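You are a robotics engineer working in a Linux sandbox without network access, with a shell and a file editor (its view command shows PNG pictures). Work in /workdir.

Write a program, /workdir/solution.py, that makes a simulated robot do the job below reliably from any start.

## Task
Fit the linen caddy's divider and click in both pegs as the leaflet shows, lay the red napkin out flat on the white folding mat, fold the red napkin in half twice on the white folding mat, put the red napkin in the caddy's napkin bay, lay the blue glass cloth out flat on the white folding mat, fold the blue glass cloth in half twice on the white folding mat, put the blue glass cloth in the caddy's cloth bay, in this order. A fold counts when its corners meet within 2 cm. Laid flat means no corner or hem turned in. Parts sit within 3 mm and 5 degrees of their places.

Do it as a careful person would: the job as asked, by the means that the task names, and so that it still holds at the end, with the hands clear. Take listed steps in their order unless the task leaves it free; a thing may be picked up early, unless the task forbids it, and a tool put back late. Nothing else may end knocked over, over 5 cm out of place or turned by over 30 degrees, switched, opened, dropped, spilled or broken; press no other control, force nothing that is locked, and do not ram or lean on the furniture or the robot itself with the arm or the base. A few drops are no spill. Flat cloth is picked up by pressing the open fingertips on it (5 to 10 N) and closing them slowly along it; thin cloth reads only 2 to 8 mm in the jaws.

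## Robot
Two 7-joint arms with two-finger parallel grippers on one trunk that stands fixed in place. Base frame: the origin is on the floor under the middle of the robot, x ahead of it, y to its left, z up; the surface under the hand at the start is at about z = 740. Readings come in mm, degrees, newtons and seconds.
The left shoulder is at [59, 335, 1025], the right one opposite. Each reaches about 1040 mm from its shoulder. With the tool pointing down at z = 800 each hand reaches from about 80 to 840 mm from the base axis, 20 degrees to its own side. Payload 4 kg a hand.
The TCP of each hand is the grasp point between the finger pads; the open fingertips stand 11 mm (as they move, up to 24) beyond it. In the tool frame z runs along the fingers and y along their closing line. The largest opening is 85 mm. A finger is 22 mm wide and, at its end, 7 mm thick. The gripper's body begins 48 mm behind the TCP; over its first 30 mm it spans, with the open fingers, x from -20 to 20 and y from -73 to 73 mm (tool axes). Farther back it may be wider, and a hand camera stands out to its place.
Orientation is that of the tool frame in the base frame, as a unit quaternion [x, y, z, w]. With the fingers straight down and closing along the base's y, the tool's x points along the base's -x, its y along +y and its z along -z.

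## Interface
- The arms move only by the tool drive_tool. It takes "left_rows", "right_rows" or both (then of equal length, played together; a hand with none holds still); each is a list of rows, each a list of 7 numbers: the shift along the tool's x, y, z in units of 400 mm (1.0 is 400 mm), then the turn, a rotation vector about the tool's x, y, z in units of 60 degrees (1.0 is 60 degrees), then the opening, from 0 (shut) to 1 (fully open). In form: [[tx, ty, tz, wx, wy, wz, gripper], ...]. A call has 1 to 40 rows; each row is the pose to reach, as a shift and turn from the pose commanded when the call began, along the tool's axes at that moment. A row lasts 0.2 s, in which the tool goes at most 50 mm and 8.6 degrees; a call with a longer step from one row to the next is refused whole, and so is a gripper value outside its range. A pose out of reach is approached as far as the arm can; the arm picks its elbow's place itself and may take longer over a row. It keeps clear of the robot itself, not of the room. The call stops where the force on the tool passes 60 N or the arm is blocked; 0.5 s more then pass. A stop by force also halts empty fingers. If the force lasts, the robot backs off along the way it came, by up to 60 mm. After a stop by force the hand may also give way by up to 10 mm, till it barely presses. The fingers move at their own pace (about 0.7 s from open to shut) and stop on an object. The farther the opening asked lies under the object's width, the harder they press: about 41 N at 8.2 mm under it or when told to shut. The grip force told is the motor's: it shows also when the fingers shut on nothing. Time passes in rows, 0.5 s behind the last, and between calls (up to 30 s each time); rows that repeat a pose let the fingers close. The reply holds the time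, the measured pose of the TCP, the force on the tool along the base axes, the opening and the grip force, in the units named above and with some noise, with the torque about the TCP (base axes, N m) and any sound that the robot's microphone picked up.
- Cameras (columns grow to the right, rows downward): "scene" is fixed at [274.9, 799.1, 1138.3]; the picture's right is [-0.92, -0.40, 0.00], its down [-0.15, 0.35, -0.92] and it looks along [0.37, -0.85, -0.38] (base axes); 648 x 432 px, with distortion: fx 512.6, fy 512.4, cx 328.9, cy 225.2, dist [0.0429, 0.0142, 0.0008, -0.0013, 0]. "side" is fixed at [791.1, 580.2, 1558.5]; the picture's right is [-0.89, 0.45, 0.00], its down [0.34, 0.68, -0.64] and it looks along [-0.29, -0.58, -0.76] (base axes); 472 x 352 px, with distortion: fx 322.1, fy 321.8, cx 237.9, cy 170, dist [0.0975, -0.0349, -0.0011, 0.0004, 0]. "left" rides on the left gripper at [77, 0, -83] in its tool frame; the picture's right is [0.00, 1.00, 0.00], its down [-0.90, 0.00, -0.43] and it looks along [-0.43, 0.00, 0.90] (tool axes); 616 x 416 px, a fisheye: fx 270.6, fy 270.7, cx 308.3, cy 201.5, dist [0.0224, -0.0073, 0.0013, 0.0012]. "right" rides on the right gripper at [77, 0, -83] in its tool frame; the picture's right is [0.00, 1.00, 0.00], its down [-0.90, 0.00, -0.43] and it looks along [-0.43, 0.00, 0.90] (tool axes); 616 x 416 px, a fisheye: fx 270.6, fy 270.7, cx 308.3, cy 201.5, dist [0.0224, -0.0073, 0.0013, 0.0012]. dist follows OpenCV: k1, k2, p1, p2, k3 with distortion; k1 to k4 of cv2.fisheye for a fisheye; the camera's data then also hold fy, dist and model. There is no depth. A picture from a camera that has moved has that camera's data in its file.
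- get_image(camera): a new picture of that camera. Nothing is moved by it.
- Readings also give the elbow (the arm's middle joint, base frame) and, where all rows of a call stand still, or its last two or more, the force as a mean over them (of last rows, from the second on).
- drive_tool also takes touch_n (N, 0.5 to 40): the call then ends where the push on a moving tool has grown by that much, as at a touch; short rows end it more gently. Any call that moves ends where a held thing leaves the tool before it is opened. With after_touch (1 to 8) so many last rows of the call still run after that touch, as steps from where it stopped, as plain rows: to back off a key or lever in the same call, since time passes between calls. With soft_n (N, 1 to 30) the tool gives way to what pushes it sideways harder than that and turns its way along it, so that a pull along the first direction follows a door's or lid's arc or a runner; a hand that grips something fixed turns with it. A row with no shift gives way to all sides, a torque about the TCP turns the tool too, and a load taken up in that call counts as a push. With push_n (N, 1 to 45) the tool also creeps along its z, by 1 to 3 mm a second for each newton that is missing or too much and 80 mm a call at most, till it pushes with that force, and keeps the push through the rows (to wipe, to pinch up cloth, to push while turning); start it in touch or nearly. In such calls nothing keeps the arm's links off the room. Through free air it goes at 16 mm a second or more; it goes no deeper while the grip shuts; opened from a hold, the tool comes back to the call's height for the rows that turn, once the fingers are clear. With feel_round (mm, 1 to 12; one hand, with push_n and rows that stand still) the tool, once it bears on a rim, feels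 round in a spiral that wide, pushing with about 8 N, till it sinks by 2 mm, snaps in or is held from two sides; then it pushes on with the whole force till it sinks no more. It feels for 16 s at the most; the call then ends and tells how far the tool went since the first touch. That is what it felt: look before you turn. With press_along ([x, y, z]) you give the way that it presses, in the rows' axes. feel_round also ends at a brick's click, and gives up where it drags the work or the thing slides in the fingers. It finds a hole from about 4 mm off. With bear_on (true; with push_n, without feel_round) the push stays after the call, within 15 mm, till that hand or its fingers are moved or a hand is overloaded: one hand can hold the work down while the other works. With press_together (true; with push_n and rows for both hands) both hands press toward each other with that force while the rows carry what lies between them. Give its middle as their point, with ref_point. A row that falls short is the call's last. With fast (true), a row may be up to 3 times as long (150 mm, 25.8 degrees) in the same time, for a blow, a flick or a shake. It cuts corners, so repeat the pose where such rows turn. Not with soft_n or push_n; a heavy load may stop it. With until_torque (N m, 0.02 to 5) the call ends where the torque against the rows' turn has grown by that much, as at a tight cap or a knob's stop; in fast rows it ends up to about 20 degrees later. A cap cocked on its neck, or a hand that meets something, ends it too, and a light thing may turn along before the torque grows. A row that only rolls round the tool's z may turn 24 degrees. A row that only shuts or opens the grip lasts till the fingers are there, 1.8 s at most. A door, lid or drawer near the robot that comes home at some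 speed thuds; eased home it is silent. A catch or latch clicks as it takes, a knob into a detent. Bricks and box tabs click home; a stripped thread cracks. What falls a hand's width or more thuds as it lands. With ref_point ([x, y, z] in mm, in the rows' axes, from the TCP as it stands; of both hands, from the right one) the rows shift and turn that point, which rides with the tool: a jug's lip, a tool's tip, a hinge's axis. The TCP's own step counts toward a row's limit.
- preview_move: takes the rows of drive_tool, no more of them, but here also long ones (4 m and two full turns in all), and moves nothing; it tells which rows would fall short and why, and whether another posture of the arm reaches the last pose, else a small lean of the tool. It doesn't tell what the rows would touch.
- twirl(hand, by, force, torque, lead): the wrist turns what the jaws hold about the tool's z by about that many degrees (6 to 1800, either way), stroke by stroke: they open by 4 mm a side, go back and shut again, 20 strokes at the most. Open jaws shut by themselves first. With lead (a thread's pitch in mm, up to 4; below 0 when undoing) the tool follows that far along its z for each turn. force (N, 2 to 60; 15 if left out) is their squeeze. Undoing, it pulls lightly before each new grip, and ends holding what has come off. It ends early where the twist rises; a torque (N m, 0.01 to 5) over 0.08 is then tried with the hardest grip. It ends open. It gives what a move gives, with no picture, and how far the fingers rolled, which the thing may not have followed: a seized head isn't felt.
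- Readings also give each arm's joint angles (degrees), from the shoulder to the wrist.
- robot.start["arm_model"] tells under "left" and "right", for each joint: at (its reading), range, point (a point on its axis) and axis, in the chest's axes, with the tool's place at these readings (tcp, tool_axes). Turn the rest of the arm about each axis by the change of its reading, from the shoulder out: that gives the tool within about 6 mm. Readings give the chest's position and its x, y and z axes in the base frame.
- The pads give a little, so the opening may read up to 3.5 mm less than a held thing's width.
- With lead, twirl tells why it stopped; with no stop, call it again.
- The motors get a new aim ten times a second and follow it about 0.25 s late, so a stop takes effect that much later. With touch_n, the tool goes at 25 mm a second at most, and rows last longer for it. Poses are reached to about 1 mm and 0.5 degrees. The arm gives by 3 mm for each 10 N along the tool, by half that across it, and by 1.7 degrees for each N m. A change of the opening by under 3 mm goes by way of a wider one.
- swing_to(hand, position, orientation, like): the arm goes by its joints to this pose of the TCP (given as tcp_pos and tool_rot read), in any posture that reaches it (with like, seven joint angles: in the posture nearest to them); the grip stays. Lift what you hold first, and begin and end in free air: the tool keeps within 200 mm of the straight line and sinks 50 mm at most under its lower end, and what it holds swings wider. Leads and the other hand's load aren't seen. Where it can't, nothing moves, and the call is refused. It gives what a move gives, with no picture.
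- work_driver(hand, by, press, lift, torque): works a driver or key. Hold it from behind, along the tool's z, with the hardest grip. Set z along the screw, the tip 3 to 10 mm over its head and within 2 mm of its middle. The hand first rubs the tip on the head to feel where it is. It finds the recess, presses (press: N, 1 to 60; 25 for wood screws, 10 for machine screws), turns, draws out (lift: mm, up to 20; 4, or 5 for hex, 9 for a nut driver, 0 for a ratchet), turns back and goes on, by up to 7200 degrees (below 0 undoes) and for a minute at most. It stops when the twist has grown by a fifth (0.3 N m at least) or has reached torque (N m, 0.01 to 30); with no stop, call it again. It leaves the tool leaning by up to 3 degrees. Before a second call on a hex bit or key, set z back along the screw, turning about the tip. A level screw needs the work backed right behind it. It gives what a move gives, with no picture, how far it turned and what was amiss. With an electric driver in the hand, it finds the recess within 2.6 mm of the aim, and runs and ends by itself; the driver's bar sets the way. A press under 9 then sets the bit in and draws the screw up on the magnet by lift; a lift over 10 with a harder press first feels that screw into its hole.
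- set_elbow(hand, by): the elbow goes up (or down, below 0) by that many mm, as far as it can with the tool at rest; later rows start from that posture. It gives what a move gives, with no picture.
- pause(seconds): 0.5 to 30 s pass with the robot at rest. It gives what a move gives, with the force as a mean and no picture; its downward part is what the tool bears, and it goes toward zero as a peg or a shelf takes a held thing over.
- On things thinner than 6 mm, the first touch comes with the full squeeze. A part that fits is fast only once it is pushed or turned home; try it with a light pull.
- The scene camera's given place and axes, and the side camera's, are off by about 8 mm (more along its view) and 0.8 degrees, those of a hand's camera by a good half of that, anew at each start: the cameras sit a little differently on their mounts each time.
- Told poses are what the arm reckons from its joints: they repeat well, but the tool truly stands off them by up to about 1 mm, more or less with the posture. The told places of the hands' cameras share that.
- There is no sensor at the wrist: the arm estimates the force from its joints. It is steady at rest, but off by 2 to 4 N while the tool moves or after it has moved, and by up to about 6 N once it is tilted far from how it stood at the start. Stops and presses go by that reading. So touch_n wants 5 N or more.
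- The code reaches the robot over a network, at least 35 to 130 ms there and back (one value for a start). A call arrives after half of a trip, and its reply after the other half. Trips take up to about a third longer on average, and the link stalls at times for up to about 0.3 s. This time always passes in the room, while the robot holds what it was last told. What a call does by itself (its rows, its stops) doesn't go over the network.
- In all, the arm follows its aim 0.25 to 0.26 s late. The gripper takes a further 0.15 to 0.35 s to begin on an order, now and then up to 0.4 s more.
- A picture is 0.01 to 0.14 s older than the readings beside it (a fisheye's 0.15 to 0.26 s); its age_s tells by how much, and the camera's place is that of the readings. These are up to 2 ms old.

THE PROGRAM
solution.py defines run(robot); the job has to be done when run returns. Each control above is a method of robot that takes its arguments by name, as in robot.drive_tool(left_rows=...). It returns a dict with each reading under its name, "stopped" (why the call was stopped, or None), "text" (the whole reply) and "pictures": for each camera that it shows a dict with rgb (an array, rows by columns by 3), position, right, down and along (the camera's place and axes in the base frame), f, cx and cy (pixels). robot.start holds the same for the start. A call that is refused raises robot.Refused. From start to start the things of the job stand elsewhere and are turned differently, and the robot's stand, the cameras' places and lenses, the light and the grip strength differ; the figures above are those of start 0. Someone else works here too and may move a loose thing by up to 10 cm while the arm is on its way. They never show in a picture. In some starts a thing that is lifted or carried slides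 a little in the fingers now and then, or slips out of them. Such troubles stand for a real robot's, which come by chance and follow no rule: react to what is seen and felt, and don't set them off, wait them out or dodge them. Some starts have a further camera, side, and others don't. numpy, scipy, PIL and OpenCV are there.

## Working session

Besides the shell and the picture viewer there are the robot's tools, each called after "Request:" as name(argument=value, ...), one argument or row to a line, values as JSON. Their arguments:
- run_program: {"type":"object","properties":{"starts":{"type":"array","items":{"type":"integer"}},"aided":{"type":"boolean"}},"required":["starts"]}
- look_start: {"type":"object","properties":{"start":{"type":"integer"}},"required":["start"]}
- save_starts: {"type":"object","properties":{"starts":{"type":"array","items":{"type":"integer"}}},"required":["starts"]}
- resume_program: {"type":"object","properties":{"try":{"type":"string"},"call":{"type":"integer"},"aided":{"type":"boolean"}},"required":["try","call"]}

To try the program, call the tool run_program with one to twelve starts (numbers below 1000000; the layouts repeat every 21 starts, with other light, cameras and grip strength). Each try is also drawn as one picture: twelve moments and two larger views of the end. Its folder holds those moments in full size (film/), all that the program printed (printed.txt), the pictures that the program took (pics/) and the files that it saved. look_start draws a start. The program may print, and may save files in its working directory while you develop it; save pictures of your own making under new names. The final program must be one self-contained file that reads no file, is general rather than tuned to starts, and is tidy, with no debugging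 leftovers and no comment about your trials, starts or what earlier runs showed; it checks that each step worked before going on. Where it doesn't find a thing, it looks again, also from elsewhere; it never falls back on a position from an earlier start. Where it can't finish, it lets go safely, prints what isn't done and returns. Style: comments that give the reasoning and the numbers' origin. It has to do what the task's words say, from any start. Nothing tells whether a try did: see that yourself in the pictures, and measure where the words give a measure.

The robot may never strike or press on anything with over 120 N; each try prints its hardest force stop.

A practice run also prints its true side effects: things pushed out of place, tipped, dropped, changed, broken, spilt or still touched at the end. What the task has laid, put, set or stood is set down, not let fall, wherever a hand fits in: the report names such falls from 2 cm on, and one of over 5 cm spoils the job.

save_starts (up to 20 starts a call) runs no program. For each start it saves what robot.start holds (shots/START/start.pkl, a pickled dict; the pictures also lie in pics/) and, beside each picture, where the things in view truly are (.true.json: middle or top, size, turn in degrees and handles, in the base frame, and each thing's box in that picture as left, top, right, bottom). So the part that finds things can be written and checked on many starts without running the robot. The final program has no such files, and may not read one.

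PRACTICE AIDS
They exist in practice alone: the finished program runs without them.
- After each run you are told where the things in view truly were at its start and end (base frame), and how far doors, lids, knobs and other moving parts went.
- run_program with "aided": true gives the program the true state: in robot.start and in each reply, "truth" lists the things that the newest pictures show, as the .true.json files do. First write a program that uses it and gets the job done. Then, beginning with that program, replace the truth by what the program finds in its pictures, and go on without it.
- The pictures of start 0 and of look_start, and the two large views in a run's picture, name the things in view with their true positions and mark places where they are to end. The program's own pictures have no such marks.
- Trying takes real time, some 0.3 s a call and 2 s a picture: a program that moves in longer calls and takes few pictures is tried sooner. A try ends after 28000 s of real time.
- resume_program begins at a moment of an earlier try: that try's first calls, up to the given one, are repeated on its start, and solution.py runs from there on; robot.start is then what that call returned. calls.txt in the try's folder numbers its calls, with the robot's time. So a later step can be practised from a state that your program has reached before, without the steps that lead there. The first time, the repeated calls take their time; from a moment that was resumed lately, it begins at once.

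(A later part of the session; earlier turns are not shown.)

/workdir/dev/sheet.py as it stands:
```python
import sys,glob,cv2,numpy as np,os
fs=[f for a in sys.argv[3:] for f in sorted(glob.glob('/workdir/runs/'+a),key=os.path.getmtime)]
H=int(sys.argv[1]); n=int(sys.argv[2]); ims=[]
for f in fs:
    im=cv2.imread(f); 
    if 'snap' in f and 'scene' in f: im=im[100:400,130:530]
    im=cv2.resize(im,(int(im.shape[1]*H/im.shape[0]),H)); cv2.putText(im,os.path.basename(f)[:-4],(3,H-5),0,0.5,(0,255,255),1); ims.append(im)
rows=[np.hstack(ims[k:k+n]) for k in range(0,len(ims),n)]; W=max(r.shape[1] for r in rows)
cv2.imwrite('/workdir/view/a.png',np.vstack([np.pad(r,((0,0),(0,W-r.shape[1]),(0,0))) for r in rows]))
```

View /workdir/view/a.png

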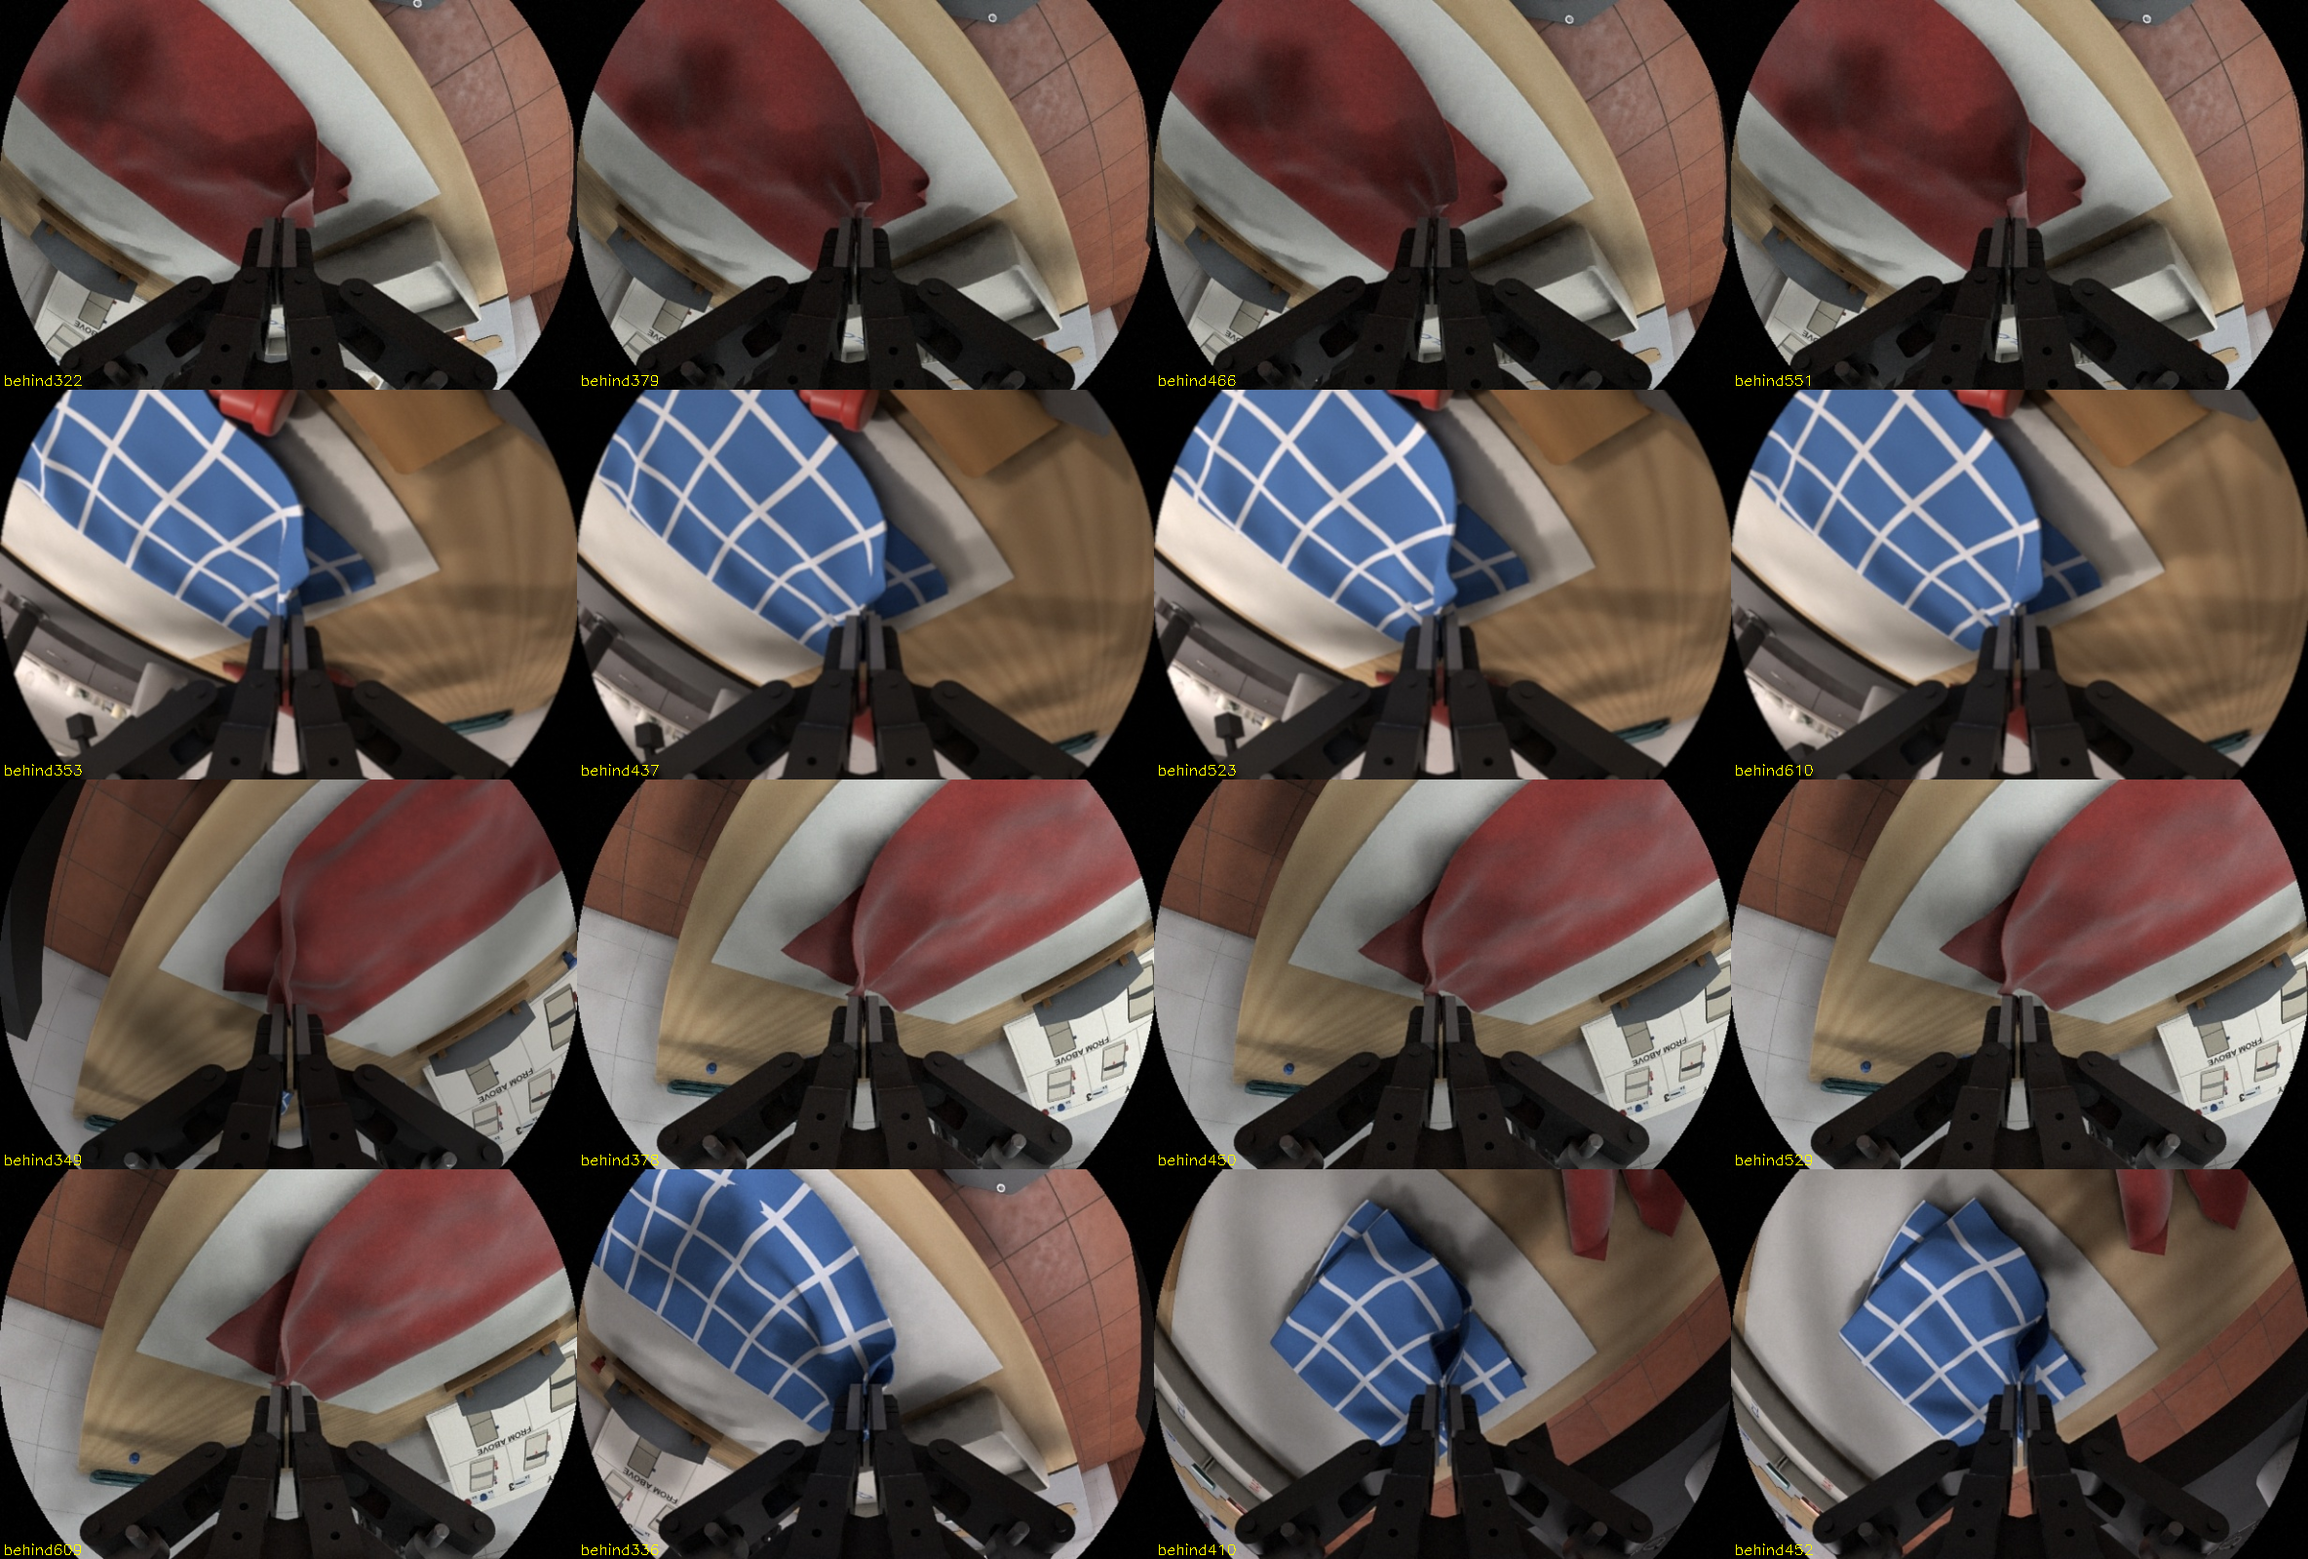

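```bash
cd /workdir; grep -n "edge_grip" src_v*/85_fold.py | cut -c1-220; ls dev | tr '\n' ' '
```

```text
src_v10/85_fold.py:107:    grips = [edge_grip(bench, edge, inward, width - spare, outside - spare, drop) for spare in (0, 2, 4)]
src_v11/85_fold.py:107:    grips = [edge_grip(bench, edge, inward, width - spare, outside - spare, drop) for spare in (0, 2, 4)]
src_v12/85_fold.py:20:    return edge_grip(bench, corner + min((near - corner) @ inward, default=0) * inward, inward, width, 9, width * np.radians(3))
src_v3/85_fold.py:14:    return edge_grip(bench, corner + along * way + min(offsets[near] @ inward, default=0) * inward, inward, width, 5)
src_v4/85_fold.py:14:    return edge_grip(bench, corner + along * way + (edge if along == 0 else edge @ inward * inward), inward, width, 6 + 3 * (along == 0), drop)
src_v4/85_fold.py:108:        grip = edge_grip(bench, corner, -outward, 70, 9, 6)
src_v5/85_fold.py:14:    return edge_grip(bench, corner + along * way + (edge if along == 0 else edge @ inward * inward), inward, width, 6 + 3 * (along == 0), drop)
src_v5/85_fold.py:108:        grip = edge_grip(bench, corner, -outward, 70, 9, 6)
src_v6/85_fold.py:12:    return edge_grip(bench, corner + along * way + min(offsets[near] @ inward, default=0) * inward, inward, width, 6, drop)
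src_v6/85_fold.py:99:        grip = edge_grip(bench, corner, -outward, 70, 9, 6)
src_v7/85_fold.py:16:    grips = [edge_grip(bench, edge, inward, width - spare, 10 - spare, drop) for spare in (0, 2, 4)]
src_v7/85_fold.py:73:        return [edge_grip(bench, corner, unit(outline.middle - corner), P['stowW'], 10, P['stowdrop'])]  #DEV
src_v8/85_fold.py:16:    grips = [edge_grip(bench, edge, inward, width - spare, 10 - spare, drop) for spare in (0, 2, 4)]
src_v8/85_fold.py:73:        return [edge_grip(bench, corner, unit(outline.middle - corner), P['stowW'], 10, P['stowdrop'])]  #DEV
src_v9/85_fold.py:16:    grips = [edge_grip(bench, edge, inward, width - spare, 10 - spare, drop) for spare in (0, 2, 4)]
__pycache__ base.py cal.py col.py crop.py crops.py cu.py cu2.py cu3.py cv.py devhead.py e1.py e10.py e11.py e12.py e13.py e14.py e15.py e16.py e17.py e18.py e19.py e2.py e20.py e21.py e22.py e23.py e24.py e25.py e26.py e27.py e28.py e29.py e3.py e30.py e31.py e32.py e33.py e34.py e35.py e36.py e37.py e38.py e39.py e4.py e40.py e41.py e42.py e43.py e44.py e45.py e46.py e47.py e48.py e49.py e5.py e50.py e51.py e52.py e53.py e54.py e55.py e56.py e6.py e69.py e7.py e70.py e72.py e73.py e8.py e9.py err024.pkl f1.py f10.py f11.py f12.py f2.py f3.py f4.py f5.py f6.py f7.py f8.py f9.py fake.py fing.py folds.py k0.py last.sh lib.py looks.py looks.sh mk.sh mont.py ov.py prim.py prim2.py prim3.py rows.py rows2.py shear.py sheet.py stow_crease.py t1.py t10.py t11.py t12.py t13.py t14.py t15.py t16.py t2.py t3.py t4.py t5.py t6.py t7.py t8.py t9.py tab.py tf.py tf2.py truths.py x.sh x2.sh 
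```

```bash
cd /workdir; for r in 058 059 060 061 062 063 064 065 066 067 068 069 072; do for d in runs/${r}*; do grep -A3 "MOVE fold" $d/log.txt 2>/dev/null | grep "pinched" | sed "s|^|$(basename $d) |" | cut -c1-190; done; done | awk '{n=gsub(/:c[0-9]/,"&"); if (n>=3) print}' | head -70
```

```text
069_start1887   pinched [('r', 'W41', 'lean0', 3.1), ('l', 'W42', 'lean-16', 2.4)]  r:c1[15, -5, 13] r:c0[20, -1, -5] l:c1[-94, 1, -17]
069_start2001   pinched [('r', 'W41', 'lean-15', 3.6), ('l', 'W42', 'lean-3', 8.8)]  r:c0[17, 3, 9] r:c1[27, -2, 13] l:c0[-98, 3, -5]
072_start2323   pinched [('r', 'W32', 'lean0', 1.3), ('l', 'W40', 'lean-20', 2.1)]  r:c2[-1, 1, 0] r:c1[-3, 0, 2] l:c1[-62, -67, -27]
072_start2381   pinched [('l', 'W32', 'lean-12', 1.5), ('r', 'W40', 'lean-7', 1.9)]  l:c1[0, 1, 4] l:c0[3, 28, -10] r:c1[-67, 56, -3]
072_start2394   pinched [('l', 'W32', 'lean-11', 1.6), ('r', 'W40', 'lean-4', 2.0)]  l:c1[-1, 0, 3] l:c2[-5, 0, 4] r:c2[-68, 68, 3]
072_start2417   pinched [('l', 'W32', 'lean-16', 0.0), ('r', 'W40', 'lean-15', 2.9)]  l:c3[9, 24, -13] l:c2[4, 27, -11] r:c2[-74, 58, -38]
072_start2446   pinched [('l', 'W32', 'lean-15', 0.0), ('r', 'W40', 'lean-7', 1.9)]  l:c1[3, 22, -8] l:c0[-3, 24, -7] r:c0[-102, 52, -18]
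```

```bash
cd /workdir; for s in 2633 2725; do sed -n '/FLAT/,$p' runs/073*$s/log.txt | grep -v "CHECKPOINT\|TRUTH\|LOOK\|^   q \|ways\|share\|elbow" | cut -c1-200; done; for s in 2701 2747 2763; do sed -n '/FLAT/,$p' runs/073*$s/log.txt | grep -v "CHECKPOINT\|TRUTH\|LOOK\|^   q \|ways\|share\|elbow" | cut -c1-200 | head -18; done; python3 dev/sheet.py 300 5 '073*2633/draw*.jpg' '073*2633/snap*hang*' '073*2633/snap*down*'
```

```text
  FLAT t256 [[-157, 143, 1], [-154, -126, 3], [154, -127, 7], [148, 138, 8]] top 13 d [269, 308, 265, 305, 411, 401] open 0.99
  fold options [(29.0, 'rl')] 180
 MOVE fold [32, 32] [('c2', 0, 0, 'z7'), ('c3', 0, -1, 'z8')]
  pinched [('r', 'W32', 'lean-4', 1.6), ('l', 'W32', 'lean0', 2.4)]  r:c2[-3, 0, 6] l:c3[-2, 0, 7]
  over pitch [19, 14] lean [-15, -19]  r:c2[-3, 0, 6] r:c1[4, 20, -3] l:c3[0, -1, 7] l:c0[-4, 21, -7]
   held t285 l(ahead -7 in 19 z 19/1) r(ahead -7 in 14 z 20/3)
   laid t288 l(ahead -4 in 10 z 9/1) r(ahead 6 in 3 z 6/1)
  smoothed -20 [('l', 'lean0', 'z-1.9', 71.5, [1.0, -4.0, 6.0]), ('r', 'lean-3', 'z-2.1', 71.5, [-0.0, 1.0, 10.0])] 
   smoothed t302 l(ahead -0 in 2 z 3/1) r(ahead 14 in 2 z 1/1)
ONCE t=306 sides [146, 271, 143, 283] l(ahead -0 in 2 z 3/1) r(ahead 14 in 2 z 1/1) top 14
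   overs [[13.0, 2.0], [5.0, 5.0]]
   nudged [[8, -4], [16, -4]] -> [[0, 0, 0], [0, 0, 0], [11, -4, 1], [3, -5, 0]]
ONCE t=321 sides [143, 271, 151, 284] l(ahead -3 in 7 z 3/1) r(ahead 3 in -2 z 2/1) top 14
   overs [[2.0, 7.0], [2.0, 1.0]]
  fold options [(11.0, 'lr'), (122.0, 'rl')] -90
 MOVE fold [32, 40] [('c3', 2, -1, 'z3'), ('c3', 104, -97, 'z3')]
  pinched [('l', 'W32', 'lean0', 2.4)]  l:c0[-2, 0, -1] l:c3[3, 0, 7]
  left behind? 0.00 of 45 [0 0 0 0 0 0 0 0 0]  l:c0[-2, 0, 0] l:c3[3, 0, 7]
  pinched [('r', 'W40', 'lean0', 1.9)]  r:c0[-47, 67, 28]
  over pitch [20, 20] lean [-11, 0]  l:c0[-4, 0, 0] l:c3[3, 0, 7] l:c1[0, -20, -6] l:c2[6, -21, -1] r:c0[-80, -71, -26]
   held t348 SPREAD 3d 24 L2-4 [[-3, 7], [-14, -6], [-9, -13]] z [1, 4, 19, 14]
   laid t352 SPREAD 3d 14 L2-4 [[-3, 7], [7, 4], [2, 3]] z [1, 1, 10, 11]
  smoothed -12 [('l', 'lean0', 'z-3.2', 71.2, [-0.0, 2.0, 9.0])] 
  (left the tool, going on)
TWICE t=376 sides [139, 156, 128, 165] SPREAD xy 17 3d 17 L2-4 [[-2, 7], [14, 9], [11, 8]] z [1, 1, 5, 9] top 27
   over [9.0, 7.0]
   draw l [-0. -0.] grown [0. 0.] t383 SPREAD 3d 17 L2-4 [[-2, 7], [14, 9], [11, 8]] z [1, 1, 5, 10]
   drawn t385 SPREAD 3d 17 L2-4 [[-2, 7], [14, 9], [11, 8]] z [1, 1, 5, 9]
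TWICE t=391 sides [139, 156, 128, 166] SPREAD xy 17 3d 17 L2-4 [[-2, 7], [14, 9], [11, 8]] z [1, 1, 5, 9] top 27
   over [9.0, 7.0]
  stow options [37, 19, 136, 106]
 MOVE stow [44.0, 134.89] [('c0', -1, 0, 'z9')]
  pinched [('l', 'W44', 'lean0', 3.5)]  l:c3[-1, 2, 7] l:c2[-9, 6, -1] l:c0[-5, 0, 13] l:c1[-3, 29, -12]
  left behind? 0.49 of 45 [0 0 1 2 3 4 5 4 3]  l:c3[-1, 1, 7] l:c0[-4, -1, 13]
  smoothed -12 [('l', 'lean0', 'z-2.7', 71.5, [1.0, 4.0, 10.0])] 
  (left the tool, going on)
TWICE t=432 sides [147, 169, 141, 161] SPREAD xy 26 3d 30 L2-4 [[-3, 6], [12, 10], [18, 19]] z [1, 2, 1, 16] top 24
  stow options [40, 23, 173, 148]
 MOVE stow [44.0, 134.89] [('c0', -1, 1, 'z16')]
  pinched [('l', 'W44', 'lean0', 2.4)]  l:c3[1, 8, -2] l:c2[-9, 15, -6] l:c1[-1, 17, -11] l:c0[-4, 1, 22]
  left behind? 0.04 of 45 [0 0 0 0 0 0 0 0 2]  l:c3[1, 8, -2] l:c0[-4, 1, 22]
   hanging t459 SPREAD 3d 259 L2-4 [[50, 23], [86, 0], [93, 2]] z [36, 21, 253, 276]
 l:c3[1, 7, -2] l:c0[0, -1, 21]
   down t464 SPREAD 3d 207 L2-4 [[36, 37], [-45, 202], [-41, 195]] z [0, 8, 11, 33]
   free t468 SPREAD 3d 224 L2-4 [[36, 36], [-52, 209], [-59, 215]] z [0, 8, 4, 26]
STOWED t=473 sides [138, 234, 168, 258] SPREAD xy 223 3d 224 L2-4 [[-36, -36], [-209, 52], [-215, 59]] z [0, 8, 4, 26] top 49 in bay [ -98. -131.] [146.  83.]
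  FLAT t280 [[-133, 152, 4], [135, 143, 1], [147, -155, 9], [-128, -158, 1]] top 9 d [268, 298, 275, 310, 415, 399] open 1.0
  fold options [(39.0, 'rl')] -180
 MOVE fold [32, 32] [('c2', -1, 0, 'z9'), ('c1', 3, 0, 'z1')]
  pinched [('r', 'W32', 'lean0', 1.9), ('l', 'W32', 'lean0', 1.9)]  r:c2[1, 0, 8] l:c1[0, -1, -2]
  over pitch [5, 5] lean [-20, -20]  r:c2[-1, 0, 7] r:c3[3, -13, -7] l:c1[1, -2, -2] l:c0[-10, 22, -6]
   held t312 l(ahead -8 in 25 z 7/5) r(ahead -7 in 9 z 16/1)
   laid t316 l(ahead -8 in 23 z 11/2) r(ahead 7 in -2 z 1/1)
  smoothed -19 [('l', 'lean-3', 'z-1.0', 71.1, [4.0, -3.0, 8.0]), ('r', 'lean0', 'z-1.0', 71.1, [2.0, 2.0, 7.0])] 
   smoothed t330 l(ahead 21 in 10 z 15/1) r(ahead 12 in -1 z 1/1)
ONCE t=334 sides [144, 305, 134, 304] l(ahead 21 in 10 z 15/1) r(ahead 12 in -1 z 1/1) top 20
   overs [[12.0, -2.0], [26.0, 2.0]]
   nudged [[29, -1], [15, -1]] -> [[0, 0, 0], [28, -1, 3], [3, -1, 0], [0, 0, 0]]
ONCE t=347 sides [114, 298, 125, 302] l(ahead -7 in 11 z 18/1) r(ahead 9 in -2 z 1/1) top 23
   overs [[9.0, -1.0], [-0.0, 2.0]]
   nudged [[12, -1]] -> [[0, 0, 0], [-10, -3, -1], [10, -3, 1], [0, 0, 0]]
ONCE t=361 sides [126, 304, 126, 298] l(ahead 3 in 14 z 17/1) r(ahead -1 in -5 z 2/1) top 23
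   overs [[-1.0, 1.0], [9.0, 2.0]]
   nudged [[12, -1]] -> [[0, 0, 0], [0, 0, 0], [0, 0, 0], [0, 0, 0]]
ONCE t=374 sides [126, 304, 127, 300] l(ahead 3 in 14 z 17/1) r(ahead -1 in -5 z 2/1) top 23
   overs [[-1.0, 1.0], [9.0, 2.0]]
  fold options [(149.0, 'lr'), (63.0, 'rl')] -90
 MOVE fold [32, 40] [('c1', 3, -1, 'z17'), ('c0', 80, -89, 'z1')]
  pinched [('r', 'W32', 'lean-3', 1.5)]  r:c1[4, 1, 20] r:c0[-10, 31, -15]
  left behind? 0.58 of 45 [0 0 0 2 4 5 5 5 5]  r:c1[3, 1, 20]
  smoothed -19 [('l', 'lean-3', 'z-1.3', 70.7, [3.0, -3.0, 7.0]), ('r', 'lean0', 'z-0.9', 70.7, [3.0, 3.0, 7.0])] 
   smoothed t422 SPREAD 3d 308 L2-4 [[2, 11], [-299, 18], [-306, 3]] z [1, 1, 15, 1]
ONCE t=426 sides [139, 298, 125, 310] l(ahead 15 in 7 z 15/1) r(ahead 11 in -2 z 1/1) top 21
   overs [[10.0, -2.0], [16.0, 2.0]]
   nudged [[19, -1], [13, -1]] -> [[-1, 0, 0], [18, 0, 1], [8, -1, 1], [0, 0, 0]]
ONCE t=438 sides [114, 294, 128, 306] l(ahead -4 in 7 z 16/1) r(ahead 3 in -3 z 2/1) top 23
   overs [[3.0, -1.0], [-0.0, 1.0]]
  fold options [(inf, 'lr'), (inf, 'rl')] -90
SETBACK the arms would not reach
  FLAT t322 [[-142, -160, 1], [148, -153, 16], [154, 131, 7], [-127, 122, 25]] top 25 d [290, 284, 281, 283, 415, 389] open 0.99
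  fold options [(26.0, 'lr')] 180
 MOVE fold [32, 32] [('c2', 0, 0, 'z7'), ('c1', 4, -2, 'z16')]
  pinched [('l', 'W32', 'lean0', 1.6), ('r', 'W32', 'lean0', 1.6)]  l:c2[1, 1, 5] r:c1[-2, -1, 13]
  over pitch [10, 19] lean [-12, -18]  l:c3[2, 4, -1] l:c2[2, 1, 6] r:c1[-1, 1, 13] r:c0[10, 22, -1]
   held t344 l(ahead -1 in 2 z 15/7) r(ahead -6 in 14 z 24/1)
   laid t348 l(ahead 3 in -4 z 14/10) r(ahead 8 in 8 z 1/1)
  smoothed -13 [('l', 'lean0', 'z-1.9', 71.5, [2.0, -2.0, 7.0]), ('r', 'lean-11', 'z-1.9', 71.2, [3.0, 1.0, 7.0])] 
   smoothed t361 l(ahead 5 in -11 z 7/6) r(ahead 12 in 9 z 1/1)
ONCE t=366 sides [298, 145, 299, 144] l(ahead 5 in -11 z 7/6) r(ahead 12 in 9 z 1/1) top 16
   overs [[7.0, 7.0], [11.0, 1.0]]
   nudged [[10, -3], [13, -3]] -> [[0, 0, 0], [10, -3, 0], [7, -3, 2], [1, -2, 4]]
ONCE t=380 sides [294, 141, 297, 142] l(ahead -1 in -10 z 9/10) r(ahead 2 in 6 z 1/1) top 15
   overs [[1.0, 6.0], [0.0, 1.0]]
  fold options [(31.0, 'lr'), (168.0, 'rl')] 90
 MOVE fold [32, 40] [('c1', 1, 2, 'z1'), ('c0', 95, 99, 'z1')]
  pinched [('l', 'W32', 'lean0', 1.6)]  l:c1[3, 0, -1] l:c0[-3, -33, -8]
  left behind? 1.00 of 45 [5 5 5 5 5 5 5 5 5]  l:c1[3, 0, -1]
  FLAT t286 [[-139, 159, 1], [143, 149, 1], [159, -136, 1], [-139, -134, 1]] top 6 d [282, 285, 298, 293, 419, 399] open 1.0
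  fold options [(35.0, 'rl')] -180
 MOVE fold [32, 32] [('c2', -3, -2, 'z1'), ('c1', 6, 0, 'z1')]
  pinched [('r', 'W32', 'lean0', 0.0), ('l', 'W32', 'lean0', 2.0)]  r:c2[-3, -22, -11] l:c1[1, 0, -1]
  pinched [('r', 'W41', 'lean0', 2.0)]  r:c2[-2, 0, -1]
  over pitch [20, 18] lean [-11, -19]  r:c2[-2, -1, -2] r:c3[1, 17, -4] l:c1[3, 0, -3] l:c0[-7, 23, -7]
   held t327 l(ahead -8 in 22 z 9/1) r(ahead -9 in 13 z 10/1)
   laid t331 l(ahead -9 in 20 z 7/1) r(ahead 11 in 12 z 12/1)
  smoothed -18 [('l', 'lean-7', 'z-2.8', 71.2, [2.0, -2.0, 9.0]), ('r', 'lean0', 'z-1.6', 71.6, [2.0, 0.0, 6.0])] 
  (left the tool, going on)
   smoothed t342 l(ahead 8 in 7 z 17/1) r(ahead 19 in 4 z 8/1)
ONCE t=347 sides [292, 147, 294, 140] l(ahead 8 in 7 z 17/1) r(ahead 19 in 4 z 8/1) top 17
   overs [[17.0, 0.0], [11.0, 3.0]]
   nudged [[14, -2], [20, -2]] -> [[0, 0, 0], [5, -1, 1], [0, 0, 0], [0, 0, 0]]
ONCE t=362 sides [292, 147, 293, 137] l(ahead 3 in 8 z 18/1) r(ahead 19 in 4 z 8/1) top 18
   overs [[18.0, -0.0], [7.0, 3.0]]
   nudged [[10, -2], [21, -2]] -> [[0, 0, 0], [1, 0, 0], [0, 0, 0], [0, 0, 0]]
ONCE t=376 sides [293, 146, 294, 136] l(ahead 2 in 8 z 18/1) r(ahead 19 in 4 z 8/1) top 18
  FLAT t200 [[-159, -165, 1], [113, -162, 1], [118, 148, 1], [-159, 142, 11]] top 11 d [272, 310, 277, 307, 417, 408] open 1.0
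  fold options [(102.0, 'lr')] 0
 MOVE fold [32, 32] [('c3', 0, -5, 'z11'), ('c0', -5, 0, 'z1')]
  pinched [('l', 'W32', 'lean-7', 2.0), ('r', 'W32', 'lean-19', 0.0)]  l:c3[0, 1, 12] r:c0[4, 25, -11]
  pinched [('r', 'W41', 'lean-19', 0.0)]  r:c0[5, 34, -18]
  pinched [('r', 'W50', 'lean-19', 2.0)]  r:c0[16, 16, -11]
  over pitch [20, 19] lean [-11, -18]  l:c3[-1, 0, 11] l:c2[-3, -9, -8] r:c1[8, -20, -1] r:c0[33, 21, -4]
   held t250 l(ahead 3 in 6 z 21/1) r(ahead -46 in 13 z 5/1)
   laid t254 l(ahead 16 in 3 z 1/1) r(ahead 28 in 1 z 3/1)
  smoothed -23 [('l', 'lean0', 'z-1.2', 71.6, [-5.0, -3.0, 9.0]), ('r', 'lean0', 'z-1.5', 71.6, [-3.0, 2.0, 9.0])] 
  (left the tool, going on)
   smoothed t269 l(ahead 18 in 2 z 1/1) r(ahead 30 in 1 z 2/1)
ONCE t=274 sides [147, 312, 151, 307] l(ahead 18 in 2 z 1/1) r(ahead 30 in 1 z 2/1) top 21
   overs [[10.0, -0.0], [28.0, 2.0]]
   nudged [[-13, 1], [-31, 1]] -> [[-34, -5, 3], [0, 1, 0], [0, 0, 0], [-5, -4, 0]]
ONCE t=289 sides [313, 120, 301, 134] l(ahead 13 in 6 z 1/1) r(ahead -4 in -5 z 5/1) top 24
   overs [[5.0, -2.0], [-2.0, 6.0]]
   nudged [[0, 5], [0, 5]] -> [[0, 0, 0], [0, 0, 0], [0, 0, 0], [0, 0, 0]]
```

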